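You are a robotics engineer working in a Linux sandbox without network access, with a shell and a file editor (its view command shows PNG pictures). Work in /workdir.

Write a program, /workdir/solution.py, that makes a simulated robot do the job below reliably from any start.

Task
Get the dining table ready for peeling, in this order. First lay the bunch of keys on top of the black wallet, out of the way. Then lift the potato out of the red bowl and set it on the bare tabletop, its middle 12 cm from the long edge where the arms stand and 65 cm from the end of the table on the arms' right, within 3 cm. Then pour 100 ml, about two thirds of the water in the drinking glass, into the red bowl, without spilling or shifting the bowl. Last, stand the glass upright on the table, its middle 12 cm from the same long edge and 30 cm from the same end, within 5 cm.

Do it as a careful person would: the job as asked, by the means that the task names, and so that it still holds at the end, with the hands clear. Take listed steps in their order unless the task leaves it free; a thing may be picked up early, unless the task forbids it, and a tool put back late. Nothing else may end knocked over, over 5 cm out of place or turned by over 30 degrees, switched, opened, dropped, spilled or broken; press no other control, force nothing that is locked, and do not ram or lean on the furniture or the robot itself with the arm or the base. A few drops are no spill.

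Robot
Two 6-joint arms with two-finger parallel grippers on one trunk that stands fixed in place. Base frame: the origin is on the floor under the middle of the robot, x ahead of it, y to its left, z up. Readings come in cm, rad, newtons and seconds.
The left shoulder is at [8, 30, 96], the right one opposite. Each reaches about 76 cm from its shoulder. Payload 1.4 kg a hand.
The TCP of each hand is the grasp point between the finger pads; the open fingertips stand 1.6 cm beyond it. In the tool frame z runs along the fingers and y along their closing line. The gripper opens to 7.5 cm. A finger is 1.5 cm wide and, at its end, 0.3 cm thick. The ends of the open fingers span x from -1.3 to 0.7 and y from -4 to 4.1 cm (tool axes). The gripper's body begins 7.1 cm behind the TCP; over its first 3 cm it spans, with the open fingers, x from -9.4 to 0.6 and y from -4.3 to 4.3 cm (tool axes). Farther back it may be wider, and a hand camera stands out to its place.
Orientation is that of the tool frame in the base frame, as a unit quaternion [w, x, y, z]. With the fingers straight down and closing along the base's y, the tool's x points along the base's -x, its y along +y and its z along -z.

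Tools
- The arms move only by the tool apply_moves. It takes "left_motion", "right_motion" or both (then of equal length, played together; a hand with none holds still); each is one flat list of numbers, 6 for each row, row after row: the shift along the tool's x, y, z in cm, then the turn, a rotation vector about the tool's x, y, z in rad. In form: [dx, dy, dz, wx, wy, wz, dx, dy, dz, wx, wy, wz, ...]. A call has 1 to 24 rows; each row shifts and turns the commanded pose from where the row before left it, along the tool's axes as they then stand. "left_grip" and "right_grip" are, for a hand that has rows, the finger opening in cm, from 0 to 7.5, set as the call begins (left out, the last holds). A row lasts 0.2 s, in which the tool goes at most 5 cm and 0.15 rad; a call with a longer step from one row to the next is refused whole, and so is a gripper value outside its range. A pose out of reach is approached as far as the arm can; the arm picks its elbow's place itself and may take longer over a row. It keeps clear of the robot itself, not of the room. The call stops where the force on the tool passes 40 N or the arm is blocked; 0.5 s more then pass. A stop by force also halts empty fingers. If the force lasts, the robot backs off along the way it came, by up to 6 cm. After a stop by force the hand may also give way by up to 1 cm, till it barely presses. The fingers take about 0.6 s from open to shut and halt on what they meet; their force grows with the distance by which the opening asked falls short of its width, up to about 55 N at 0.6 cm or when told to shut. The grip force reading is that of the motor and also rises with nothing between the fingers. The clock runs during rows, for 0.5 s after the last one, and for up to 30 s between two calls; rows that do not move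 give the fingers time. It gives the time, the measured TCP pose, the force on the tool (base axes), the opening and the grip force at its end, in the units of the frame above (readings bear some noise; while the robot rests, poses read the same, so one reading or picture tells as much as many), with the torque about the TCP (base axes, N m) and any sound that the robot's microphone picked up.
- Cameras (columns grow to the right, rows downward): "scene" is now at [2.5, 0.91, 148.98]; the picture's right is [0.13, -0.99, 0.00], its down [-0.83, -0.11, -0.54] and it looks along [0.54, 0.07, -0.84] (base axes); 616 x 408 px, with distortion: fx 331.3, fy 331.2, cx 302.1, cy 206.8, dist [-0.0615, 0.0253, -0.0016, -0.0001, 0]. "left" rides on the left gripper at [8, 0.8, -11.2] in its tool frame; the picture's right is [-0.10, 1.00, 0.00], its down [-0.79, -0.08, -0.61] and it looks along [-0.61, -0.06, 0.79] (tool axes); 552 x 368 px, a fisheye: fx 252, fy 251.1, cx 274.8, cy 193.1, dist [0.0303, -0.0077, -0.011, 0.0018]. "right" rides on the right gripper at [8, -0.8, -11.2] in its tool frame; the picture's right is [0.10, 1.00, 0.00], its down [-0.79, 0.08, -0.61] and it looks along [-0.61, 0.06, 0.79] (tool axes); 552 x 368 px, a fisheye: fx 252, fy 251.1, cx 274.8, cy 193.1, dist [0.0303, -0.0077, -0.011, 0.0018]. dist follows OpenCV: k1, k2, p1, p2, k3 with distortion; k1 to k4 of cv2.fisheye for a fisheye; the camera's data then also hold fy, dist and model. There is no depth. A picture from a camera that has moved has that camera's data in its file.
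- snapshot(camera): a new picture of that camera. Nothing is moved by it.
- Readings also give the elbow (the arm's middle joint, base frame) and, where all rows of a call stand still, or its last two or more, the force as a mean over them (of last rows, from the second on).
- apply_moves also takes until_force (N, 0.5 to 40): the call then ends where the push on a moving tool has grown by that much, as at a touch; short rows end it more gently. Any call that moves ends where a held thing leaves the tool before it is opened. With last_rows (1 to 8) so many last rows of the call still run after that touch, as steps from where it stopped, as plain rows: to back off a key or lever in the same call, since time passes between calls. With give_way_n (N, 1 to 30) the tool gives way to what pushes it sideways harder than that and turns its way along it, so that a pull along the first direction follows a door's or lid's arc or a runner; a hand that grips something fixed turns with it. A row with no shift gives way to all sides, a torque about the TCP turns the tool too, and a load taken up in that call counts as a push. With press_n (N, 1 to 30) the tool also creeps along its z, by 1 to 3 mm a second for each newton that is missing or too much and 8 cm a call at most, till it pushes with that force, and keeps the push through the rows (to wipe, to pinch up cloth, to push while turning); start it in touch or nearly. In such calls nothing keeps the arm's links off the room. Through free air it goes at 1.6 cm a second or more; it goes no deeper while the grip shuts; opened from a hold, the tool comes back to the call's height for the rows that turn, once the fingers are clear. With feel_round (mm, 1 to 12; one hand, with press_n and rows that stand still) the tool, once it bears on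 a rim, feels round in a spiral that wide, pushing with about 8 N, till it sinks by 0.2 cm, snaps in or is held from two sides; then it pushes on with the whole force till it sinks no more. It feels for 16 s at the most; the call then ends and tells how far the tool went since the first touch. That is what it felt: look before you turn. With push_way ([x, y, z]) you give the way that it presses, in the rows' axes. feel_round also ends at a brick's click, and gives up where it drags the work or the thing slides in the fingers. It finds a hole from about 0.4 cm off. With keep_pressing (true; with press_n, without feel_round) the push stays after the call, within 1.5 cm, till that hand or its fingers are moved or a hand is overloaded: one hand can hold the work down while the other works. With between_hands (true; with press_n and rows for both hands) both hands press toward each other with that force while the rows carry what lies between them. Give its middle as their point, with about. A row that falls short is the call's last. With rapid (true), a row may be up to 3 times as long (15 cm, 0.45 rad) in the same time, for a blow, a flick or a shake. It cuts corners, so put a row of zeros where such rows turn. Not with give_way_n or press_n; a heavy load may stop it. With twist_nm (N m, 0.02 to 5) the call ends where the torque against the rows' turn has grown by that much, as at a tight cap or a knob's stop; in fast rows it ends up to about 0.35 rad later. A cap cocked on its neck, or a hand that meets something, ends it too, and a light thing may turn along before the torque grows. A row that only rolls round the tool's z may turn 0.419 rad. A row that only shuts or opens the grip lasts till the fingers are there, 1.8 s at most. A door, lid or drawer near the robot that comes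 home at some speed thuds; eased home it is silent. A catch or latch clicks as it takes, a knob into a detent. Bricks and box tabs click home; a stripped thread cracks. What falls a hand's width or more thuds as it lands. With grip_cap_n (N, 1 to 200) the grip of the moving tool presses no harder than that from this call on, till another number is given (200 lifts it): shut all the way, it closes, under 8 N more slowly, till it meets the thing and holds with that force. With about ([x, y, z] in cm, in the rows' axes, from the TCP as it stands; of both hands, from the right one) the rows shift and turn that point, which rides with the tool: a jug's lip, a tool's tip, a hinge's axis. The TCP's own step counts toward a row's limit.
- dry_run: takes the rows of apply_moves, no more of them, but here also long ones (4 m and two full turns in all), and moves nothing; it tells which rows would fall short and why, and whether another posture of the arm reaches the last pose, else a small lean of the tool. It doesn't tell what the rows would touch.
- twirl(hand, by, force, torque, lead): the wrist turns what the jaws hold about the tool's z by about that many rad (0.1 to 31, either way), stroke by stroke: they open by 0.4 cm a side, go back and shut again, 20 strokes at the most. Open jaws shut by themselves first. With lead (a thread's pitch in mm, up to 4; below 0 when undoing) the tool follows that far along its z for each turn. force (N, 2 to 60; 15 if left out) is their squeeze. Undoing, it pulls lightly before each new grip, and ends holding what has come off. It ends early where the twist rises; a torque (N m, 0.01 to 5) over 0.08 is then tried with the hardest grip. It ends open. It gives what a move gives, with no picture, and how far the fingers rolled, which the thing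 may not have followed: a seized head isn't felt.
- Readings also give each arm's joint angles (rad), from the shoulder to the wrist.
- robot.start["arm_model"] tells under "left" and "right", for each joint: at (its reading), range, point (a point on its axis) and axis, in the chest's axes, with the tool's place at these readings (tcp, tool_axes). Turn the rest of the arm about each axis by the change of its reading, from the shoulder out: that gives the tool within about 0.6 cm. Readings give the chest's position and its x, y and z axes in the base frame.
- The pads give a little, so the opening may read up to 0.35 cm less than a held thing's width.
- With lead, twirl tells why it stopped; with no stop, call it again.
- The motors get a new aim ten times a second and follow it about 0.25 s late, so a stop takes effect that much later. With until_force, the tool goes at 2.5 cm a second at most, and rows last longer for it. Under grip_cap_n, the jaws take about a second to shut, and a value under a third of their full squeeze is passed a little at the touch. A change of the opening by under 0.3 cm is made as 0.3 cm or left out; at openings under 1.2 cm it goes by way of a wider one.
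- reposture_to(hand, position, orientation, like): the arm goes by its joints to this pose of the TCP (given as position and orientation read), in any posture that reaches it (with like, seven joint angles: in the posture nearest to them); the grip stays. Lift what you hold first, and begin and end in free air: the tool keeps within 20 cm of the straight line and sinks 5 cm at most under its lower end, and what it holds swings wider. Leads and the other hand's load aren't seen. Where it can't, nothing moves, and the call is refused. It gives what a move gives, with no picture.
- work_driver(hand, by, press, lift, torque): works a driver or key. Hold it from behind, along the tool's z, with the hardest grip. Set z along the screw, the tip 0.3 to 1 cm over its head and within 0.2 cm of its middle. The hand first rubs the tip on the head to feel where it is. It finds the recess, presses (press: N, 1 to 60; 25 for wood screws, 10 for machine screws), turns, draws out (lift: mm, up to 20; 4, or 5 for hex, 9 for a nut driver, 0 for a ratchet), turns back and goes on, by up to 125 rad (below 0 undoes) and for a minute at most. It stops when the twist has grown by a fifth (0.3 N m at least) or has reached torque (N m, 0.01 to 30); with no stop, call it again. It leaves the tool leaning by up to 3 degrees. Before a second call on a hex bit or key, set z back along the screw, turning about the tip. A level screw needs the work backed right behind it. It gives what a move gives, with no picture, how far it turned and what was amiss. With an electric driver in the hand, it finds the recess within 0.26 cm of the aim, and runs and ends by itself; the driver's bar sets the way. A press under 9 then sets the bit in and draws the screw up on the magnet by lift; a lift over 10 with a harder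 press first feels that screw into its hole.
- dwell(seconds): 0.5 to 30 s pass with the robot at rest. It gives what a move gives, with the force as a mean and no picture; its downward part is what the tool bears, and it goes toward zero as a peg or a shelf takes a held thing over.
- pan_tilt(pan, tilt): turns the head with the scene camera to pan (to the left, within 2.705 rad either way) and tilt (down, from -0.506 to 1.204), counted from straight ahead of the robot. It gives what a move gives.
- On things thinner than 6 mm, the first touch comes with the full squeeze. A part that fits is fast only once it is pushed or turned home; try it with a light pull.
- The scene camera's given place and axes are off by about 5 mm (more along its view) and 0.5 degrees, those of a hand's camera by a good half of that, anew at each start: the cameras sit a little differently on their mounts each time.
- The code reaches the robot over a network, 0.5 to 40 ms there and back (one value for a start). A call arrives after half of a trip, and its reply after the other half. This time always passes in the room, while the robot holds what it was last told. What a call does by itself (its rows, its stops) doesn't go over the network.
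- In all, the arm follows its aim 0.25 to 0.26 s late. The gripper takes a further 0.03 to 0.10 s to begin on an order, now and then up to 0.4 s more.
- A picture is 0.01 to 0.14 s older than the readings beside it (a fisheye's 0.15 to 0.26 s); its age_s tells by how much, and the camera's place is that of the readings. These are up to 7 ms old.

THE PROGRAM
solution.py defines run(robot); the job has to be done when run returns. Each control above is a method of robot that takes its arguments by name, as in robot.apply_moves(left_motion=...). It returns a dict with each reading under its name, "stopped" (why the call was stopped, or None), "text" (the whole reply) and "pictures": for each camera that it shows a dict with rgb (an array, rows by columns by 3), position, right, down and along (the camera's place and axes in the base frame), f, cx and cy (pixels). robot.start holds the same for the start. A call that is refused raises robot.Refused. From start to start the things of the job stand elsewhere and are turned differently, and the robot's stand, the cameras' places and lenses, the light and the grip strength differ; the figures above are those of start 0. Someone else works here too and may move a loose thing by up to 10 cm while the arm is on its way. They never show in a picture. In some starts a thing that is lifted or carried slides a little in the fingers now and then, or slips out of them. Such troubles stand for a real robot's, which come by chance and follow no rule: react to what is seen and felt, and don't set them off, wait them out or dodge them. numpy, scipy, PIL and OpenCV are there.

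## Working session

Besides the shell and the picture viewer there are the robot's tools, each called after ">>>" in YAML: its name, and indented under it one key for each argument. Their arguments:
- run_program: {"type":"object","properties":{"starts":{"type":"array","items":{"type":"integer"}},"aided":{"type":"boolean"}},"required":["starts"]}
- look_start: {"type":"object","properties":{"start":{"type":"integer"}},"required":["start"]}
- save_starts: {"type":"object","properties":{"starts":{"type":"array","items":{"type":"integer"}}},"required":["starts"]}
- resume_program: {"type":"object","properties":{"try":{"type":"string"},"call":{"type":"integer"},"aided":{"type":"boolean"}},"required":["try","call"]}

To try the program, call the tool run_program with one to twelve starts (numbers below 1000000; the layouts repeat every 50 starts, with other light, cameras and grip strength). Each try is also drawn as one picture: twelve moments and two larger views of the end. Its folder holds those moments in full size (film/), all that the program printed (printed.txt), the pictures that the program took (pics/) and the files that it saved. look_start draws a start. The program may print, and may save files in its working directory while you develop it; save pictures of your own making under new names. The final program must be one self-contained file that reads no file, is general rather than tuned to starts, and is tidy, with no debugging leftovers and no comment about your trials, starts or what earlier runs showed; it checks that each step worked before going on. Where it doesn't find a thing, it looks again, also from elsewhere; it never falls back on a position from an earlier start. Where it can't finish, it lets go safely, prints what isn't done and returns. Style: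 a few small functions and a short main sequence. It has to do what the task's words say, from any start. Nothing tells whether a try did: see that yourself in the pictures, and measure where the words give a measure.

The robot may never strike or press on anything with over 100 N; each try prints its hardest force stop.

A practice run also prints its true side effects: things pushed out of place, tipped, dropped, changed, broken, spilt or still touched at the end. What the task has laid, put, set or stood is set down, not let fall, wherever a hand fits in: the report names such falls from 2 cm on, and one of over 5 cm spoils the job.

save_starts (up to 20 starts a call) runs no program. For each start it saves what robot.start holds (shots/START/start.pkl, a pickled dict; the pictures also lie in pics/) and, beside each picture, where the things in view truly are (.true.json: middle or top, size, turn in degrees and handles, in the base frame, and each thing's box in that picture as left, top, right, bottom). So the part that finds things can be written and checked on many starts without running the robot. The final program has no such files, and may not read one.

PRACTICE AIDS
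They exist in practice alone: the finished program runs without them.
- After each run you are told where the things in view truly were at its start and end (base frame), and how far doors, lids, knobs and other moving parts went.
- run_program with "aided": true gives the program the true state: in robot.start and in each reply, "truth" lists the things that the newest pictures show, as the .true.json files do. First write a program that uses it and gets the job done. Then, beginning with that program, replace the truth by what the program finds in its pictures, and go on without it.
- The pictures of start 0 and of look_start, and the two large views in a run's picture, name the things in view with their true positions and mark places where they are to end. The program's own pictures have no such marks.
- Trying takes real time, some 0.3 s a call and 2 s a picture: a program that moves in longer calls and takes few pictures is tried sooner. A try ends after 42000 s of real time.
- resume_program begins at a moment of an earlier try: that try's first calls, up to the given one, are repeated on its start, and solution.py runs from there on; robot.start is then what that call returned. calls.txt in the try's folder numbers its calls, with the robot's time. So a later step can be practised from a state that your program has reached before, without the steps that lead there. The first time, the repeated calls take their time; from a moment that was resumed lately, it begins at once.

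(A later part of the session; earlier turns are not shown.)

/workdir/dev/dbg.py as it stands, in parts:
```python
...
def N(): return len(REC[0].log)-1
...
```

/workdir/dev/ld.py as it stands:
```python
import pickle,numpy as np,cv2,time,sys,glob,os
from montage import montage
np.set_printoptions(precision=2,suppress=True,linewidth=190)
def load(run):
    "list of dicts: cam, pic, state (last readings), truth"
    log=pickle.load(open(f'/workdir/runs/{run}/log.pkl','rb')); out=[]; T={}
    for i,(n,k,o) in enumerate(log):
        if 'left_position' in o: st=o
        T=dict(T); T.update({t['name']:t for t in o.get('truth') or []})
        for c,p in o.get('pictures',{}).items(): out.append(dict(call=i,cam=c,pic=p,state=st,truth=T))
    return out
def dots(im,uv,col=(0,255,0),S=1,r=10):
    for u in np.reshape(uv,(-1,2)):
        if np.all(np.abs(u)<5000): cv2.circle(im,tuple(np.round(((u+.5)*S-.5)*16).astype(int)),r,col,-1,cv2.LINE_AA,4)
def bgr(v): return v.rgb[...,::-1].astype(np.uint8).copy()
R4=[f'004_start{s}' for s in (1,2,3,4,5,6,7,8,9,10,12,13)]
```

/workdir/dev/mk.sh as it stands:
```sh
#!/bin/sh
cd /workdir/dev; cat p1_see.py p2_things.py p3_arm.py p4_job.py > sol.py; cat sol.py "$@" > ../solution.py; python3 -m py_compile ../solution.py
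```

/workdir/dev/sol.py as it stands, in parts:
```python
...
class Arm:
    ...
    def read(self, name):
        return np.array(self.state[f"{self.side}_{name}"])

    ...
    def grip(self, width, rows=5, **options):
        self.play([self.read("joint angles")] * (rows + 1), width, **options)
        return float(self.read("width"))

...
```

```bash
cd /workdir/dev; cat p1_see.py p2_things.py
```

```text
"""Keys onto the wallet, potato onto the table, 100 ml into the bowl, glass back down.

Lengths are in cm, in the base frame. The head camera finds the table and the things on it.
The room's straight lines in the hand cameras show how far each arm's joint readings are off,
and the hand cameras then guide the fingers over the last stretch.
"""
import collections
import contextlib
import copy
import functools

import cv2
import numpy as np
from scipy.ndimage import distance_transform_edt
from scipy.optimize import brentq, least_squares
from scipy.spatial.transform import Rotation

TOP = 79.0                                   # height of the tabletop
TABLE_DEPTH, TABLE_LENGTH, TABLE_THICK = 82.0, 140.0, 3.4
UP = np.array([0.0, 0.0, 1.0])
GREY = (1, 1, 1)                             # mixes of log red, green and blue


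class Failed(Exception):
    """A step cannot be finished."""


# ---------------------------------------------------------------- geometry and search

def turn(vector):
    return Rotation.from_rotvec(vector).as_matrix()


def turn_of(matrix):
    return Rotation.from_matrix(matrix).as_rotvec()


def norm(vector):
    return np.linalg.norm(vector, axis=-1)


def xyz(x, y, z):
    return np.stack(np.broadcast_arrays(x, y, z), -1).astype(float)


def circle(radius, angle, z):
    return xyz(radius * np.cos(angle), radius * np.sin(angle), z)


def grid(*axes):
    return np.stack(np.meshgrid(*axes, indexing="ij"), -1).reshape(-1, len(axes)).astype(float)


def best_of(score, candidates):
    """The candidate (a row) with the highest score."""
    parts = np.array_split(candidates, len(candidates) // 400 + 1)
    return candidates[np.concatenate([score(part) for part in parts]).argmax()]


def climb(score, guess, spread, rounds=20, count=200):
    """Maximise a vectorised score near a guess by the cross-entropy method."""
    random = np.random.default_rng(0)
    mean, cov = np.array(guess, float), np.diag(np.square(spread))
    for _ in range(rounds):
        tries = random.multivariate_normal(mean, cov, count)
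        steps = tries[np.argsort(-score(tries))[:count // 8]] - mean
        mean, cov = mean + steps.mean(0), 0.3 * cov + 0.7 * steps.T @ steps / len(steps)
    return mean, float(score(mean[None])[0])


# ---------------------------------------------------------------- pictures

def blur(image, sigma):
    return cv2.GaussianBlur(image, (0, 0), sigma)


def sample(image, pixels):
    """Bilinear look-up at any array of (column, row); zero outside the image."""
    flat = pixels.astype(np.float32).reshape(len(pixels), -1, 2)
    return cv2.remap(image, flat, None, cv2.INTER_LINEAR).reshape(pixels.shape[:-1] + image.shape[2:])


class View:
    """A picture, its camera, and a mask of the pixels that show the room."""

    def __init__(self, picture):
        self.rgb = picture["rgb"].astype(np.float32)
        self.place = np.array(picture["position"], float)
        self.axes = turn(turn_of(np.transpose([picture[k] for k in ("right", "down", "along")])))
        self.focal = np.float32([picture["f"], picture.get("fy", picture["f"])])
        self.centre = np.float32([picture["cx"], picture["cy"]])
        self.dist = np.float32(picture.get("dist", np.zeros(5)))
        self.fisheye = picture.get("model") == "fisheye"
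        self.unmask()

    def unmask(self):
        """Clear all of the picture but its border."""
        self.clear = np.zeros(self.rgb.shape[:2], np.float32)
        self.clear[3:-3, 3:-3] = 1
        if self.fisheye:
            rows, columns = np.indices(self.clear.shape)
            self.clear[np.hypot(columns - self.centre[0], rows - self.centre[1]) > 1.05 * self.focal[0]] = 0

    def project(self, points):
        """The pixels (column, row) of points in space."""
        x, y, z = np.moveaxis(np.float32(points - self.place) @ np.float32(self.axes), -1, 0)
        k = self.dist
        if self.fisheye:
            r = np.sqrt(x * x + y * y) + 1e-6
            angle = np.arctan2(r, z)
            a2 = np.minimum(angle * angle, 2)
            scale = angle * (1 + a2 * (k[0] + a2 * (k[1] + a2 * (k[2] + a2 * k[3])))) / r
            u, v = x * scale, y * scale
        else:
            x, y = x / np.maximum(z, 1), y / np.maximum(z, 1)
            r2 = np.minimum(x * x + y * y, 3)
            scale = 1 + r2 * (k[0] + r2 * (k[1] + r2 * k[4]))
            u = x * scale + 2 * k[2] * x * y + k[3] * (r2 + 2 * x * x)
            v = y * scale + 2 * k[3] * x * y + k[2] * (r2 + 2 * y * y)
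        return np.stack([u * self.focal[0] + self.centre[0], v * self.focal[1] + self.centre[1]], -1)

    def rays(self, pixels):
        lens = np.array([[self.focal[0], 0, self.centre[0]], [0, self.focal[1], self.centre[1]], [0, 0, 1]], float)
        undistort = cv2.fisheye.undistortPoints if self.fisheye else cv2.undistortPoints
        rays = xyz(*undistort(pixels[:, None].astype(float), lens, self.dist.astype(float))[:, 0].T, 1)
        return rays / norm(rays)[:, None] @ self.axes.T

    def hide(self, points, margin=0):
        """Mask out a convex body."""
        ahead = points[(points - self.place) @ self.axes[:, 2] > 0.5]
        if len(ahead) > 2:
            hull = cv2.convexHull(np.int32(self.project(ahead)))
            cv2.fillConvexPoly(self.clear, hull, 0)
            cv2.polylines(self.clear, [hull], True, 0, 2 * margin + 1)

    def slopes(self, mix, sigma):
        """Gradient of a mix of the log colours, squashed so that faint and strong edges count alike."""
        slope = np.dstack(np.gradient(blur(np.log(self.rgb + 15) @ np.float32(mix), sigma))[::-1])
        size = norm(slope)
        return slope * (self.clear / (size + 3 * np.median(size[self.clear > 0]) + 1e-4))[..., None]

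    def edge(self, slopes, line):
        """Gradient across (toward the left as one goes) and along each piece of a line in space."""
        pixels = self.project(line)
        way = np.diff(pixels, axis=-2)
        dx, dy = np.moveaxis(way, -1, 0) / (np.sqrt(way[..., 0] ** 2 + way[..., 1] ** 2) + 1e-6)
        gx, gy = np.moveaxis(sample(slopes, pixels[..., 1:, :] - way / 2), -1, 0)
        return gx * dy - gy * dx, gx * dx + gy * dy


def edge_points(view):
    """For each edge pixel its ray, the normal of the plane through it and the camera, and a weight."""
    slope = np.dstack(np.gradient(blur(np.sqrt(view.rgb.mean(2) + 20), 1.1))[::-1])
    size = norm(slope) + 1e-6
    way, pixels = slope / size[..., None], np.dstack(np.indices(size.shape)[::-1])
    before, after = sample(size, pixels - way), sample(size, pixels + way)
    faint = np.percentile(size[view.clear > 0], 40)
    crest = (view.clear > 0) & (size > faint) & (size > before) & (size > after)
    way, before, after, size = way[crest], before[crest], after[crest], size[crest]
    pixels = pixels[crest] + way * ((before - after) / (before + after - 2 * size) / 2)[:, None]
    rays = view.rays(pixels)
    normals = np.cross(rays, view.rays(pixels + way[:, ::-1] * [1, -1]))
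    return rays, normals / norm(normals)[:, None], np.minimum(size / faint / 5, 1)


def line_sharpness(rays, normals, weights, axis, angles, width):
    """How well the edges gather into lines along one axis, for small turns about the other two."""
    b, c = (axis + 1) % 3, (axis + 2) % 3
    off_axis = 1 - rays[:, axis] ** 2
    use = (abs(normals[:, axis]) < 0.27 * np.sqrt(off_axis)) & (off_axis > 0.1)
    rays, normals, weights, off_axis = rays[use], normals[use], weights[use], off_axis[use]
    rising = normals[:, c] * rays[:, b] > normals[:, b] * rays[:, c]
    drift = grid(angles, angles) @ (rays[:, [b, c]].T * rays[:, axis] / off_axis)
    count = int(16 / width)
    spot = (np.arctan2(rays[:, c], rays[:, b]) - drift + 4 + 8 * rising) / width
    low = spot.astype(int) + count * np.arange(len(spot))[:, None]
    votes = sum(np.bincount((low + k).ravel(), (weights * share).ravel(), count * len(spot))
                for k, share in ((0, 1 - spot % 1), (1, spot % 1)))
    votes = np.float32(votes).reshape(len(spot), count)
    peaks = np.maximum(cv2.GaussianBlur(votes, (7, 1), 1) - cv2.blur(votes, (15, 1)), 0)
    return np.moveaxis(np.square(peaks).sum(1).reshape(1, len(angles), -1), [0, 1, 2], [axis, b, c])


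def true_axes(view, reach):
    """The camera's axes, turned by up to about reach degrees till the room's lines run true."""
    rays, normals, weights = edge_points(view)
    into_room = np.eye(3)
    for step, count in ((1.25, reach // 1.25), (0.4, 4), (0.1, 4)):
        angles, width = np.radians(step * np.arange(-count, count + 1)), np.radians(max(0.14, step / 4))
        total = sum(line_sharpness(rays @ into_room.T, normals @ into_room.T, weights, axis, angles, width)
                    for axis in range(3))
        into_room = turn(angles[list(np.unravel_index(total.argmax(), total.shape))]) @ into_room
    return into_room @ view.axes


def find_table(views):
    """The near right corner of the tabletop, by its outline and the joint across its middle, and the fit."""
    deep, long = TABLE_DEPTH, TABLE_LENGTH
    ends = [((0, 8, z), (0, long - 8, z)) for z in (0, -TABLE_THICK)] + [((deep, 2, 0), (deep, long - 2, 0))]
    ends += [((8, y, 0), (deep, y, 0)) for y in (0, long / 2 - 0.4, long / 2 + 0.4, long)]
    lines = np.array([np.linspace(a, b, 50) for a, b in ends])

    def score(corners, slopes):
        edges = [view.edge(slope, lines + corners[:, None, None]) for view, slope in zip(views, slopes)]
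        fit = np.mean([(abs(across) - abs(along)).mean((1, 2)) for across, along in edges], 0)
        return fit - 0.015 * (corners[:, 2] - TOP) ** 2

    coarse, fine = [[view.slopes(GREY, sigma) for view in views] for sigma in (2.0, 1.0)]
    corner = best_of(lambda c: score(c, coarse), grid(np.arange(30, 75), np.arange(-100, -40), [TOP]))
    near = grid(np.arange(-3, 3.1, 0.3), np.arange(-1.5, 1.6, 0.3), np.arange(-2, 2.1, 0.4))
    return climb(lambda c: score(c, fine), best_of(lambda c: score(c, fine), corner + near), [0.2] * 3, 10)


# ---------------------------------------------------------------- the things

WOOD, STEEL, BLACK, BLUE, BRASS = (140, 100, 78), (130, 128, 124), (42, 42, 42), (65, 85, 150), (145, 115, 50)
WALLET_SIZE = np.array([10.6, 8.8, 1.8])


def tints(rgb):
    """Brightness, red over green and green over blue, all as logarithms."""
    return np.log(np.float32(rgb) + 15) @ np.float32([[0.075, 1, 0], [0.075, -1, 1], [0.075, 0, -1]])


def paint_keys(x, y):
    """Three keys fanned out from a ring, the middle one along x: their colours, where they are, and how high."""
    ring = np.hypot(x + 2.3, y)
    layers = [(abs(ring - 1.15) < 0.12, STEEL, 0)]
    for angle, raised, head, blade in ((-0.56, -0.22, BLUE, STEEL), (0, 0, STEEL, BRASS), (0.56, 0.3, BLACK, STEEL)):
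        along = (x + 2.3) * np.cos(angle) + y * np.sin(angle)
        aside = y * np.cos(angle) - (x + 2.3) * np.sin(angle)
        layers += [((abs(along - 4.2) < 1.45) & (abs(aside) < 0.42), blade, raised),
                   ((along - 1.85) ** 4 + aside ** 4 < 1.15 ** 4, head, raised)]
    image = np.zeros(x.shape + (5,), np.float32)
    for inside, colour, raised in layers:
        image[inside] = *colour, 1, raised
    return image[..., :3], image[..., 3], image[..., 4]


def off_wallet(wallet, points):
    """How far points lie outside the outline of the wallet at a pose; below zero inside it."""
    beyond = abs((points - wallet[:3]) @ turn(wallet[3] * UP))[..., :2] - WALLET_SIZE[:2] / 2
    return np.maximum(beyond[..., 0], beyond[..., 1])


class Bunch:
    """The keys, found by their colours: on the table, on the wallet or leaning on it. A pose is (x, y, z, yaw)."""

    name, radius, height = "keys", 3.7, 0.7
    level, step, yaws = TOP + 0.52, 0.4, np.radians(np.arange(0, 360, 22.5))
    sure = (0.5, 0.45)                       # the scores that count as found, from the head and from a hand

    def __init__(self):
        fine = self.step / 8
        x, y = np.mgrid[-9:9:fine, -9:9:fine]
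        colours, covered, raised = paint_keys(x, y)
        away, nearest = distance_transform_edt(1 - covered, fine, return_indices=True)
        used = (away < 3 * self.step) & (np.indices(x.shape) % 8 == 0).all(0)
        self.points = xyz(x, y, raised[tuple(nearest)])[used]
        self.on_wood, self.on_black = [tints(blur(colours + (1 - covered[..., None]) * ground, 4))[used]
                                       for ground in (WOOD, BLACK)]

    def likeness(self, view, image, wallet, poses):
        """Correlation with the picture for each pose, apart from what the wallet's own outline explains."""
        points = poses[:, None, :3] + self.points @ turn(-poses[:, 3:] * UP)
        off = off_wallet(wallet, poses[:, None, :3])
        leaning = (off < 3.3) * (1 - off_wallet(wallet, points) / (abs(off) + 3.3))
        points[..., 2] += WALLET_SIZE[2] * np.where(off < 0, 1, leaning)
        seen, weight, dark = np.split(sample(image, view.project(points)), [3, 4], -1)
        share = weight / (weight.sum(1, keepdims=True) + 1e-6)

        def mean(values):
            return share.transpose(0, 2, 1) @ values

        a, b, c = [t - mean(t) for t in (seen, self.on_wood + dark * (self.on_black - self.on_wood), dark)]
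        a, b = [t - c * (mean(t * c) / (mean(c * c) + 0.001)) for t in (a, b)]
        ab, aa, bb = [mean(t).sum((1, 2)) for t in (a * b, a * a, b * b)]
        return ab / np.sqrt((aa + 0.002) * (bb + 0.002)) * np.minimum(1, 1.3 * weight.mean((1, 2)))

    def find(self, view, low, high, known):
        """The best pose between two corners (x, y), given the known poses of other things, and its likeness."""
        wallet, bare = known.get(WALLET, np.zeros(4)), copy.copy(view)
        bare.clear = np.ones_like(view.clear)
        bare.hide(wallet[:3] + (grid([-0.5, 0.5], [-0.5, 0.5], [0, 1]) * WALLET_SIZE) @ turn(-wallet[3] * UP))
        per_cm = view.focal[0] / norm(xyz(*(low + high) / 2, TOP) - view.place)
        coarse, fine = [np.dstack([tints(blur(view.rgb, sigma)), view.clear, blur(1 - bare.clear, sigma + 0.5)])
                        for sigma in np.maximum(0.5, np.array([0.6, 0.3]) * self.step * per_cm)]
        xs, ys = [np.arange(a, b, 2 * self.step) for a, b in zip(low, high)]
        pose = best_of(lambda p: self.likeness(view, coarse, wallet, p), grid(xs, ys, [self.level], self.yaws))
        return climb(lambda p: self.likeness(view, fine, wallet, p) - 0.3 * (p[:, 2] - self.level) ** 2,
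                     pose, [self.step, self.step, 0.3, 0.15])


class Solid:
    """A thing found by its cues: lines inside which a mix of the log colours is higher. A pose is (x, y, z, yaw)."""

    def __init__(self, name, cues, radius, height, rough, turns, sure):
        self.name, self.cues, self.radius, self.height = name, cues, radius, height
        self.rough, self.yaws, self.sure = rough, np.radians(np.arange(0, turns, 22.5)), sure

    def matcher(self, view, sigma):
        """A function that scores feet and axes of the thing against a view, blurred by so many pixels."""
        slopes = [view.slopes(mix, sigma) for mix, _ in self.cues]

        def match(feet, axes):
            eye = np.einsum("nji,nj->ni", axes, view.place - feet)
            lines = {line: feet[:, None] + line(eye) @ axes.transpose(0, 2, 1) for _, line in self.cues}
            return np.mean([view.edge(slope, lines[line])[0].mean(1)
                            for slope, (_, line) in zip(slopes, self.cues)], 0)
        return match

    def standing(self, view, sigma):
        """A function that scores poses on the table."""
        match = self.matcher(view, sigma)
        return lambda poses: match(poses[:, :3], turn(poses[:, 3:4] * UP)) - 0.1 * (poses[:, 2] - TOP) ** 2

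    def find(self, view, low, high, _known):
        """The best pose (of the foot's middle) between two corners (x, y), and its score."""
        per_cm = view.focal[0] / norm(xyz(*(low + high) / 2, TOP) - view.place)
        step = 0.4 if len(self.yaws) == 1 and view.fisheye else 0.8
        xs, ys = [np.arange(a, b, step) for a, b in zip(low, high)]
        coarse = self.standing(view, max(1.5, 0.45 * step * per_cm))
        fine, fits = self.standing(view, max(1.0, self.rough * per_cm)), []
        for quarter_turn in np.split(self.yaws, range(4, len(self.yaws), 4)):
            pose = climb(coarse, best_of(coarse, grid(xs, ys, [TOP], quarter_turn)), [0.4, 0.4, 0.3, 0.15], 10)[0]
            fits.append(climb(fine, pose, [0.15, 0.15, 0.15, 0.05], 12))
        return max(fits, key=lambda fit: fit[1])


def vessel(heights, radii):
    """The outline of a round vessel. Outlines run anticlockwise, for eyes given in the thing's own frame."""
    z = np.linspace(heights[0], heights[-1], 16)
    r = np.interp(z, heights, radii)

    def outline(eye):
        away, bearing = np.hypot(eye[:, :1], eye[:, 1:2]), np.arctan2(eye[:, 1:2], eye[:, :1])
        side = np.arccos(np.clip((r + np.gradient(r, z) * (eye[:, 2:] - z)) / away, -1, 1))
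        sweep = np.linspace(0, 1, 16)[1:-1]
        rim = side[:, -1:] + sweep * (2 * np.pi * (eye[:, 2:] > z[-1]) - 2 * side[:, -1:])
        return np.concatenate([circle(r, bearing + side, z), circle(r[-1], bearing + rim, z[-1]),
                               circle(r, bearing - side, z)[:, ::-1]], 1)
    return outline


def box(length, width, height):
    """The outline of a box: the foot of its near sides, the top of its far sides, and the edges between them."""
    starts = xyz([1, -1, -1, 1], [1, 1, -1, -1], 0) * [length / 2, width / 2, 0]
    ends = np.roll(starts, -1, 0)
    middles = (starts + ends) / 2

    def outline(eye):
        raised = (eye @ middles.T < np.square(middles).sum(1))[..., None] * height * UP
        sides = np.linspace(starts + raised, ends + raised, 8, endpoint=False, axis=2)
        posts = np.linspace(ends + raised, ends + np.roll(raised, -1, 1), 3, endpoint=False, axis=2)
        return np.concatenate([sides, posts], 2).reshape(len(eye), -1, 3)
    return outline


def egg(length, width, height):
    """The outline of an ellipsoid."""
    half, angles = np.array([length, width, height]) / 2, np.linspace(0, 2 * np.pi, 33)[:, None]

    def outline(eye):
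        eye = (eye / half - UP)[:, None]
        away, aside = norm(eye)[..., None], np.cross(UP, eye)
        aside /= norm(aside)[..., None]
        ring = np.cos(angles) * aside + np.sin(angles) * np.cross(eye / away, aside)
        return (eye / away ** 2 + np.sqrt(np.maximum(1 - away ** -2, 0)) * ring + UP) * half
    return outline


def bore(height):
    """The glass's inner radius."""
    return 2.51 + 0.0514 * height


def water_floor(eye):
    """The near edge of the water's underside."""
    return circle(bore(GLASS_FLOOR), np.arctan2(eye[:, 1:2], eye[:, :1]) + np.linspace(-1.2, 1.2, 16), GLASS_FLOOR)


GLASS_FLOOR, GLASS_WALL = 0.85, vessel((0.3, 11), (2.82, 3.37))
WATER = (-1, 0.5, 0.5)                       # the colour mix that water raises

KEYS = Bunch()
WALLET = Solid("wallet", [((-1.5, 0, 1), box(*WALLET_SIZE))],
               radius=6.5, height=WALLET_SIZE[2], rough=0.18, turns=180, sure=(0.63, 0.43))
POTATO = Solid("potato", [((-0.2, 1.4, -1), egg(8.2, 5.5, 4.4))],
               radius=4.2, height=4.4, rough=0.15, turns=180, sure=(0.55, 0.5))
BOWL = Solid("bowl", [((1, -0.6, -0.4), vessel((1.5, 3, 4.5, 5.9), (5.5, 6.35, 7.05, 7.48)))],
             radius=7.5, height=5.9, rough=0.07, turns=1, sure=(0.65, 0.68))
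GLASS = Solid("glass", [((-1, 0, 0), GLASS_WALL), ((-1.3, 2, -1), GLASS_WALL), ((-1.3, 0.5, 0.5), water_floor)],
              radius=3.4, height=11, rough=0.08, turns=1, sure=(0.5, 0.42))


# ---------------------------------------------------------------- the water

def water_level(view, pose):
    """The height of the water's surface over the standing glass's foot, and how clearly it shows."""
    glass, slopes = GLASS.standing(view, 1.0), view.slopes(WATER, 1.0)

    def surface(fits):
        ring = circle(bore(fits[:, 4:]), np.linspace(0, 2 * np.pi, 40), fits[:, 4:])
        return view.edge(slopes, fits[:, None, :3] + ring)[0].mean(1)

    fit = best_of(surface, grid(*pose[:, None], np.arange(1.8, 10, 0.05)))
    fit = climb(lambda fits: 3 * glass(fits) + surface(fits), fit, [0.2, 0.2, 0.2, 0.01, 0.15])[0]
    return fit[4], surface(fit[None])[0]


def held_glass(view, foot, axes):
    """How far the glass has slid in the fingers from a pose, along its own axes, and how well that fits."""
    def scorer(sigma):
        match = GLASS.matcher(view, sigma)
        return lambda slides: (match(foot + slides @ axes.T, np.tile(axes, (len(slides), 1, 1)))
                               - np.square(slides / [6, 2, 30]).sum(1))

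    slide = best_of(scorer(3.5), grid(np.arange(-2, 2.1, 0.5), [0], np.arange(-5, 2, 0.25)))
    return climb(scorer(1.8), slide, [0.4, 0.15, 0.25])


def water_held(level, tilt=0.0):
    """The ml in the glass under a surface that meets its low side at that level."""
    edges = np.linspace(GLASS_FLOOR, level, 201)
    heights = (edges[1:] + edges[:-1]) / 2
    dry = np.clip((bore(level) - (level - heights) / np.tan(tilt + 1e-6)) / bore(heights), -1, 1)
    return np.diff(edges) @ (bore(heights) ** 2 * (np.arccos(dry) - dry * np.sqrt(1 - dry * dry)))


def tilt_to_keep(water):
    """The tilt at which so many ml stay in the glass."""
    return brentq(lambda tilt: water_held(GLASS.height, tilt) - max(water, 1), 0, np.pi / 2)
```

```bash
cd /workdir/dev; cat pv.py; python3 pv.py 047; cat > x7.py <<'E'

# dev only: let the glass down in the fingers once, to exercise the stand-down branch
_check=check_glass; LET=[]
def check_glass(scene,arm):
    LET.append(1)
    when=2+int(1e3*abs(scene.corner[0]))%2
    if len(LET)==when:
        w=float(arm.read('width')); arm.grip(w+.7,4); arm.grip(0,5,grip_cap_n=35); print(N(),'LET DOWN at check',when,arm.read('width'))
    return _check(scene,arm)
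E
./mk.sh dbg.py x7.py
```

```text
from vw import *
import glob
ims=[];lab=[]
for a in sys.argv[1:]:
  for d in sorted(glob.glob(f'/workdir/runs/{a}*')):
    run=d.split('/')[-1]; V=getviews(run)
    G=[(n,v) for n,tag,v,T in V if tag=='glass' and v.fisheye]
    if G:
        n,v=G[-1]; ims.append(cv2.resize(pic(v,False)[170:368,40:400],None,fx=1.5,fy=1.5,interpolation=cv2.INTER_CUBIC)); lab.append(f'{run} {n}')
montage(ims,'/tmp/m.png',3,1.0,lab)
```

View /tmp/m.png

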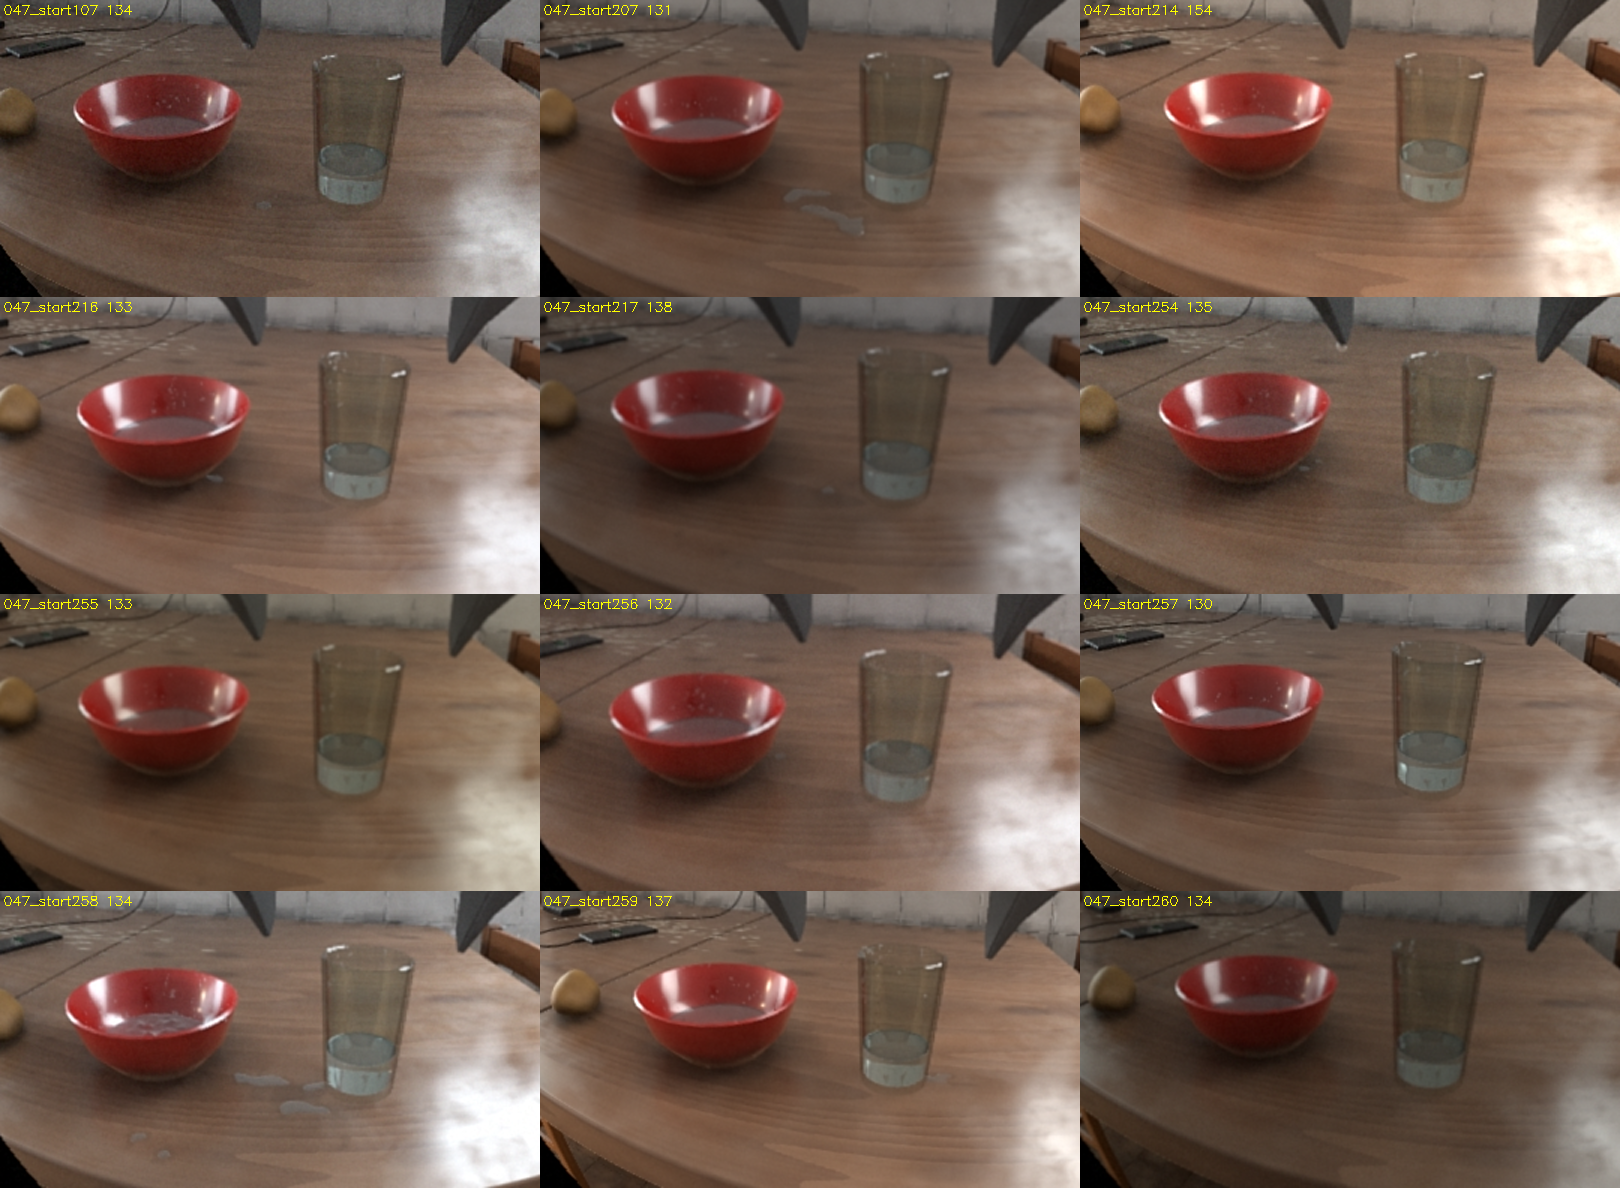

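```bash
cd /workdir/runs; for d in 047_*; do echo "== $d"; grep -E "path|held slide|took glass|level|hand bowl|head bowl" $d/printed.txt | cut -c1-170; done
```

```text
== 047_start107
63   hand bowl q 0.80 [ 0.06  0.39  0.18 -1.28] at [ 61.06 -17.61]
89   level 7.36 q 0.70 ml 151.6
97 took glass right tcp-truth [ 0.16 -0.3   0.16] then [ 0.02 -0.02 -0.18] w 5.84 pitch 26 delta 107
102   held slide [-0.17  0.08  0.18] q 0.46 tilt 0.9 2 err [0.22 0.11 0.14]
105   head bowl q 0.89 [ 0.15  0.06  0.03 -0.77] at [ 61.15 -17.94]
111   held slide [-0.23  0.1   0.17] q 0.35 tilt 1.4 1 err [ 0.06  0.36 -0.06]
111   head bowl q 0.89 [0.14 0.06 0.03 5.79] at [ 61.14 -17.94]
111 path [0.22 1.1 ] elbow 1.33 foot [4.98 0.   2.3 ]
122   held slide [-0.03  0.1   0.27] q 0.42 tilt 0.7 3 err [ 0.16  0.13 -0.06]
134   level 3.51 q 0.67 ml 57.5
139   head bowl q 0.84 [-0.09  0.28  0.09  2.65] at [ 60.91 -17.72]
== 047_start207
63   hand bowl q 0.85 [-0.01  0.17  0.07  2.17] at [ 60.99 -17.83]
87   level 7.31 q 0.80 ml 150.2
95 took glass right tcp-truth [ 0.17 -0.1   0.05] then [-0.02 -0.03 -0.06] w 5.85 pitch 26 delta 107
100   held slide [-0.32  0.07  0.1 ] q 0.46 tilt 1.5 2 err [-0.1   0.08  0.14]
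103   head bowl q 0.92 [ 0.69 -0.11  0.03 -2.07] at [ 61.69 -18.11]
109   held slide [ 0.2   0.04 -0.1 ] q 0.37 tilt 1.7 1 err [ 0.37  0.33 -0.3 ]
109   head bowl q 0.92 [ 0.63 -0.11  0.04 -4.02] at [ 61.63 -18.11]
109 path [0.21 1.1 ] elbow 1.29 foot [4.96 0.   2.36]
118   held slide [ 0.11 -0.03  0.42] q 0.43 tilt 0.6 3 err [-0.11  0.1  -0.2 ]
131   level 3.49 q 0.74 ml 57.1
136   head bowl q 0.88 [ 0.37 -0.03  0.08  1.83] at [ 61.37 -18.03]
== 047_start214
85   hand bowl q 0.86 [ 0.2   0.15 -0.16 -7.89] at [ 61.2  -17.85]
106   head bowl q 0.90 [-0.29  0.35  0.08 -4.4 ] at [ 60.71 -17.65]
110   level 7.23 q 0.75 ml 148.2
118 took glass right tcp-truth [-0.13 -0.08 -0.19] then [-0.01  0.21 -0.02] w 6.3 pitch 27 delta 271
123   held slide [ 0.07 -0.05 -0.01] q 0.31 tilt 1.3 1 err [-0.17  0.12  0.11]
126   head bowl q 0.90 [-0.31  0.35  0.07  3.15] at [ 60.69 -17.65]
132   held slide [ 0.58 -0.   -0.2 ] q 0.34 tilt 0.8 1 err [ 0.2   0.27 -0.11]
132   head bowl q 0.91 [-0.31  0.34  0.07 -4.12] at [ 60.69 -17.66]
132 path [0.22 1.1 ] elbow 1.54 foot [ 4.7  -0.    2.87]
142   held slide [ 0.08  0.1  -0.04] q 0.39 tilt 0.5 3 err [ 0.32 -0.04 -0.24]
154   level 3.62 q 0.74 ml 59.9
159   head bowl q 0.87 [-0.49  0.65  0.08  5.09] at [ 60.51 -17.35]
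== 047_start216
63   hand bowl q 0.85 [-0.11  0.2   0.09 -0.47] at [ 60.89 -17.8 ]
88   level 7.31 q 0.75 ml 150.4
96 took glass right tcp-truth [-0.24 -0.39 -0.09] then [ 0.    0.12 -0.1 ] w 5.82 pitch 26 delta 28
101   held slide [-0.04 -0.12  0.12] q 0.51 tilt 0.4 1 err [-0.08  0.04  0.15]
104   head bowl q 0.90 [ 1.1   0.23  0.04 -5.03] at [ 62.1  -17.77]
110   held slide [-0.09 -0.08  0.15] q 0.46 tilt 1.3 2 err [-0.09  0.27  0.08]
110   head bowl q 0.90 [1.01 0.23 0.06 0.68] at [ 62.01 -17.77]
110 path [0.21 1.1 ] elbow 1.35 foot [4.78 0.   2.33]
121   held slide [ 0.31 -0.03  0.42] q 0.46 tilt 0.7 3 err [-0.05 -0.03  0.01]
133   level 3.28 q 0.50 ml 52.3
138   head bowl q 0.86 [ 0.62  0.39  0.08 -8.91] at [ 61.62 -17.61]
== 047_start217
65   hand bowl q 0.84 [ -0.21   0.35   0.03 -10.75] at [ 60.79 -17.65]
91   level 7.31 q 0.79 ml 150.4
99 took glass right tcp-truth [ 0.07  0.21 -0.12] then [ 0.14 -0.06  0.14] w 5.83 pitch 26 delta 70
105   held slide [-0.17 -0.05  0.14] q 0.46 tilt 0.1 1 err [-0.17  0.22  0.25]
108   head bowl q 0.92 [0.65 0.05 0.04 3.97] at [ 61.65 -17.95]
114   held slide [-0.15 -0.04  0.14] q 0.39 tilt 0.2 1 err [-0.22  0.37  0.04]
114   head bowl q 0.92 [0.65 0.05 0.04 2.49] at [ 61.65 -17.95]
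114 path [0.21 1.1 ] elbow 1.42 foot [ 5.07 -0.    2.18]
124   held slide [ 0.32 -0.08 -0.01] q 0.46 tilt 0.0 0 err [ 0.29  0.09 -0.18]
138   level 3.35 q 0.58 ml 53.8
143   head bowl q 0.88 [0.45 0.28 0.11 3.68] at [ 61.45 -17.72]
== 047_start254
63   hand bowl q 0.83 [0.22 0.13 0.03 1.7 ] at [ 61.22 -17.87]
88   level 7.31 q 0.72 ml 150.3
96 took glass right tcp-truth [-0.05 -0.12 -0.19] then [ 0.1  -0.03  0.02] w 6.29 pitch 27 delta 221
101   held slide [-0.19 -0.1   0.03] q 0.44 tilt 0.5 0 err [-0.22 -0.13  0.15]
104   head bowl q 0.91 [0.4  0.34 0.06 3.59] at [ 61.4  -17.66]
110   held slide [-0.16 -0.06  0.03] q 0.39 tilt 1.0 1 err [-0.1   0.27  0.07]
110   head bowl q 0.91 [ 0.31  0.29  0.05 -6.86] at [ 61.31 -17.71]
110 path [0.22 1.1 ] elbow 1.44 foot [ 4.81 -0.    2.31]
121   held slide [-0.17 -0.08  0.09] q 0.41 tilt 0.4 1 err [-0.12  0.03  0.14]
135   level 3.41 q 0.58 ml 55.2
140   head bowl q 0.88 [0.17 0.46 0.08 4.4 ] at [ 61.17 -17.54]
== 047_start255
63   hand bowl q 0.86 [ 0.16 -0.19 -0.11 11.67] at [ 61.16 -18.19]
87   level 7.35 q 0.74 ml 151.4
95 took glass right tcp-truth [ 0.12 -0.06 -0.11] then [-0.01 -0.06  0.  ] w 6.11 pitch 27 delta 12
100   held slide [-0.33  0.05 -0.01] q 0.41 tilt 1.2 1 err [-0.29  0.06  0.09]
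103   head bowl q 0.92 [0.81 0.38 0.04 6.98] at [ 61.81 -17.62]
109   held slide [-0.3   0.06 -0.05] q 0.35 tilt 0.4 0 err [-0.22  0.13  0.04]
109   head bowl q 0.92 [0.81 0.38 0.05 2.75] at [ 61.81 -17.62]
109 path [0.22 1.1 ] elbow 1.49 foot [ 4.87 -0.    2.3 ]
119   held slide [ 0.28  0.16 -0.3 ] q 0.43 tilt 0.4 2 err [ 0.33 -0.11 -0.11]
133   level 3.56 q 0.61 ml 58.7
138   head bowl q 0.89 [ 0.7   0.5   0.08 -1.86] at [ 61.7 -17.5]
== 047_start256
62   hand bowl q 0.84 [ 0.15 -0.15 -0.11 -5.7 ] at [ 61.15 -23.15]
86   level 7.33 q 0.75 ml 150.9
94 took glass right tcp-truth [ 0.43 -0.14 -0.22] then [ 0.08 -0.1  -0.02] w 5.92 pitch 27 delta 241
100   held slide [-0.15  0.12 -0.01] q 0.51 tilt 0.4 1 err [ 0.48 -0.14  0.14]
103   head bowl q 0.92 [ 0.41  0.3   0.03 -3.89] at [ 61.41 -22.7 ]
109   held slide [-0.22  0.17 -0.07] q 0.41 tilt 1.2 1 err [ 0.32  0.27 -0.16]
109   head bowl q 0.92 [ 0.4   0.3   0.04 -0.29] at [ 61.4 -22.7]
109 path [0.13 1.1 ] elbow 1.59 foot [ 4.73 -0.    2.3 ]
119   held slide [-0.16  0.12 -0.1 ] q 0.47 tilt 0.6 1 err [ 0.26 -0.11 -0.25]
132   level 3.56 q 0.59 ml 58.7
137   head bowl q 0.88 [0.15 0.63 0.11 5.93] at [ 61.15 -22.37]
== 047_start257
62   hand bowl q 0.85 [-0.1   0.3   0.14  0.05] at [ 60.9 -17.7]
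86   level 7.32 q 0.82 ml 150.6
94 took glass right tcp-truth [ 0.18 -0.1   0.03] then [ 0.03 -0.01  0.04] w 5.88 pitch 26 delta 107
99   held slide [-0.02  0.02  0.04] q 0.50 tilt 1.3 2 err [ 0.1  -0.02 -0.01]
102   head bowl q 0.88 [0.53 0.27 0.04 0.1 ] at [ 61.53 -17.73]
108   held slide [-0.01  0.1  -0.05] q 0.41 tilt 1.4 0 err [ 0.16  0.3  -0.08]
108   head bowl q 0.89 [0.55 0.22 0.01 9.16] at [ 61.55 -17.78]
108 path [0.22 1.1 ] elbow 1.28 foot [ 5.09 -0.    2.28]
118   held slide [-0.01  0.13 -0.02] q 0.45 tilt 0.7 2 err [ 0.03  0.09 -0.06]
130   level 3.39 q 0.76 ml 54.8
135   head bowl q 0.85 [0.34 0.4  0.1  6.28] at [ 61.34 -17.6 ]
== 047_start258
62   hand bowl q 0.82 [ 0.07  0.03 -0.05  6.25] at [ 66.07 -22.97]
86   level 7.34 q 0.77 ml 151.1
94 took glass right tcp-truth [ 0.21 -0.12 -0.13] then [-0.02  0.   -0.1 ] w 6.26 pitch 27 delta 188
99   held slide [-0.18 -0.03 -0.15] q 0.41 tilt 1.1 1 err [-0.18  0.    0.07]
102   head bowl q 0.89 [ 0.24 -0.4   0.06 11.94] at [ 66.24 -23.4 ]
108   held slide [-0.17 -0.02 -0.17] q 0.39 tilt 0.5 2 err [-0.14  0.29 -0.06]
108   head bowl q 0.89 [ 0.21 -0.49  0.05 -6.07] at [ 66.21 -23.49]
108 path [0.11 1.1 ] elbow 1.21 foot [4.8  0.   2.19]
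120   held slide [-0.18 -0.05 -0.15] q 0.42 tilt 0.7 2 err [-0.21  0.04 -0.04]
134   level 3.64 q 0.75 ml 60.5
139   head bowl q 0.88 [ 0.09 -0.39  0.06  6.44] at [ 66.09 -23.39]
== 047_start259
19   head bowl q 0.92 [ 1.21  0.26 -0.01  7.14] at [ 62.21 -12.74]
52   head bowl q 0.92 [ 1.21  0.25 -0.01 -0.42] at [ 62.21 -12.75]
62   hand bowl q 0.84 [-0.11  0.24  0.09 -4.33] at [ 60.89 -12.76]
88   level 7.31 q 0.81 ml 150.2
96 took glass right tcp-truth [-0.05 -0.19 -0.2 ] then [ 0.07  0.11 -0.14] w 5.81 pitch 27 delta 340
103   held slide [ 0.14  0.04 -0.11] q 0.53 tilt 0.1 0 err [0.24 0.03 0.3 ]
106   head bowl q 0.92 [ 0.82  0.33  0.01 -3.51] at [ 61.82 -12.67]
112   held slide [ 0.13 -0.04 -0.12] q 0.42 tilt 0.8 1 err [ 0.09  0.4  -0.06]
112   head bowl q 0.92 [ 0.8   0.32  0.01 12.6 ] at [ 61.8  -12.68]
112 path [0.3 1.1] elbow 1.42 foot [4.63 0.   2.28]
123   held slide [-0.    0.08 -0.29] q 0.47 tilt 0.4 4 err [-0.1   0.14 -0.13]
137   level 3.42 q 0.69 ml 55.4
142   head bowl q 0.88 [0.49 0.48 0.1  6.3 ] at [ 61.49 -12.52]
== 047_start260
63   hand bowl q 0.85 [ 0.14 -0.06 -0.17 -2.44] at [ 61.14 -13.06]
88   level 7.24 q 0.76 ml 148.5
96 took glass right tcp-truth [-0.05  0.02 -0.13] then [0.   0.09 0.  ] w 5.86 pitch 26 delta 244
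102   held slide [ 0.13  0.07 -0.08] q 0.43 tilt 0.5 1 err [0.11 0.23 0.09]
105   head bowl q 0.90 [-0.31  0.34  0.07  8.24] at [ 60.69 -12.66]
111   held slide [ 0.17  0.07 -0.  ] q 0.39 tilt 0.6 1 err [ 0.14  0.19 -0.06]
111   head bowl q 0.90 [-0.31  0.34  0.07 -2.08] at [ 60.69 -12.66]
111 path [0.31 1.1 ] elbow 1.44 foot [ 4.87 -0.    2.26]
121   held slide [ 0.22  0.05 -0.07] q 0.42 tilt 0.4 1 err [ 0.23  0.07 -0.08]
134   level 3.30 q 0.53 ml 52.8
139   head bowl q 0.85 [-0.75  0.51  0.07 -1.5 ] at [ 60.25 -12.49]
```

```bash
cd /workdir/runs; ls 047_start207 047_start207/film; cat ../dev/rows.py ../dev/lg.py; tail -30 047_start207/calls.txt | cut -c1-150
```

```text
047_start207:
calls.txt
film
film.png
log.pkl
pics
printed.txt
solution.py
views.pkl

047_start207/film:
00_0s.png
01_15s.png
02_22s.png
03_44s.png
04_62s.png
05_82s.png
06_103s.png
07_126s.png
08_152s.png
09_172s.png
10_202s.png
11_222s.png
import pickle,sys,numpy as np
from scipy.spatial.transform import Rotation as R
np.set_printoptions(precision=2,suppress=True,linewidth=200)
run,side,a,b=sys.argv[1],sys.argv[2],int(sys.argv[3]),int(sys.argv[4])
log=pickle.load(open(f'/workdir/runs/{run}/log.pkl','rb'))
for i in range(a,b):
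    n,k,o=log[i]
    if side+'_motion' not in k: continue
    prev=[l[2] for l in log[:i] if side+'_position' in l[2]][-1]
    p0=p=np.array(prev[side+'_position']); q=prev[side+'_orientation']; A=R.from_quat([*q[1:],q[0]]).as_matrix()
    for r in np.reshape(k[side+'_motion'],(-1,6)):
        p=p+A@r[:3]; A=A@R.from_rotvec(r[3:]).as_matrix()
    print(i,len(k[side+'_motion'])//6,'cmd',p-p0,'got',o[side+'_position']-p0,'at',o[side+'_position'],'dq',np.degrees(np.array(o[side+'_joint angles'])-prev[side+'_joint angles']),'q3 %.2f'%o[side+'_joint angles'][3])
from ld import *
run,side,a,b=sys.argv[1],sys.argv[2],int(sys.argv[3]),int(sys.argv[4])
log=pickle.load(open(f'/workdir/runs/{run}/log.pkl','rb'))
for i,(n,k,o) in list(enumerate(log))[a:b]:
    T=[ (t['name'],t['centre'],t['yaw'],t['tilt']) for t in o.get('truth') or [] if len(sys.argv)>5 and sys.argv[5] in t['name']]
    if side+'_position' in o: print(i,n,len(k.get(side+'_motion',[]))//6,{x:y for x,y in k.items() if 'motion' not in x},'t',o['time'],o[side+'_position'],'F',o[side+'_contact_force'],'w',o[side+'_width'],o[side+'_gripper_force'],o['stopped'] or '',*T)
    else: print(i,n,k,*T)
107 176.8 s snapshot
108 177.8 s dwell
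109 177.9 s snapshot
110 179.9 s apply_moves
111 181.4 s apply_moves
112 184.7 s apply_moves
113 185.6 s apply_moves
114 191.0 s apply_moves
115 194.9 s apply_moves
116 196.7 s apply_moves
117 197.7 s dwell
118 197.7 s snapshot
119 199.7 s apply_moves
120 200.6 s apply_moves
121 201.6 s apply_moves
122 202.9 s apply_moves
123 203.9 s apply_moves
124 205.0 s apply_moves
125 206.1 s apply_moves
126 207.8 s apply_moves
127 210.4 s apply_moves
128 211.3 s apply_moves
129 213.0 s apply_moves
130 214.0 s dwell
131 214.0 s snapshot
132 215.3 s apply_moves
133 219.9 s apply_moves
134 220.9 s pan_tilt
135 221.9 s dwell
136 221.9 s snapshot
```

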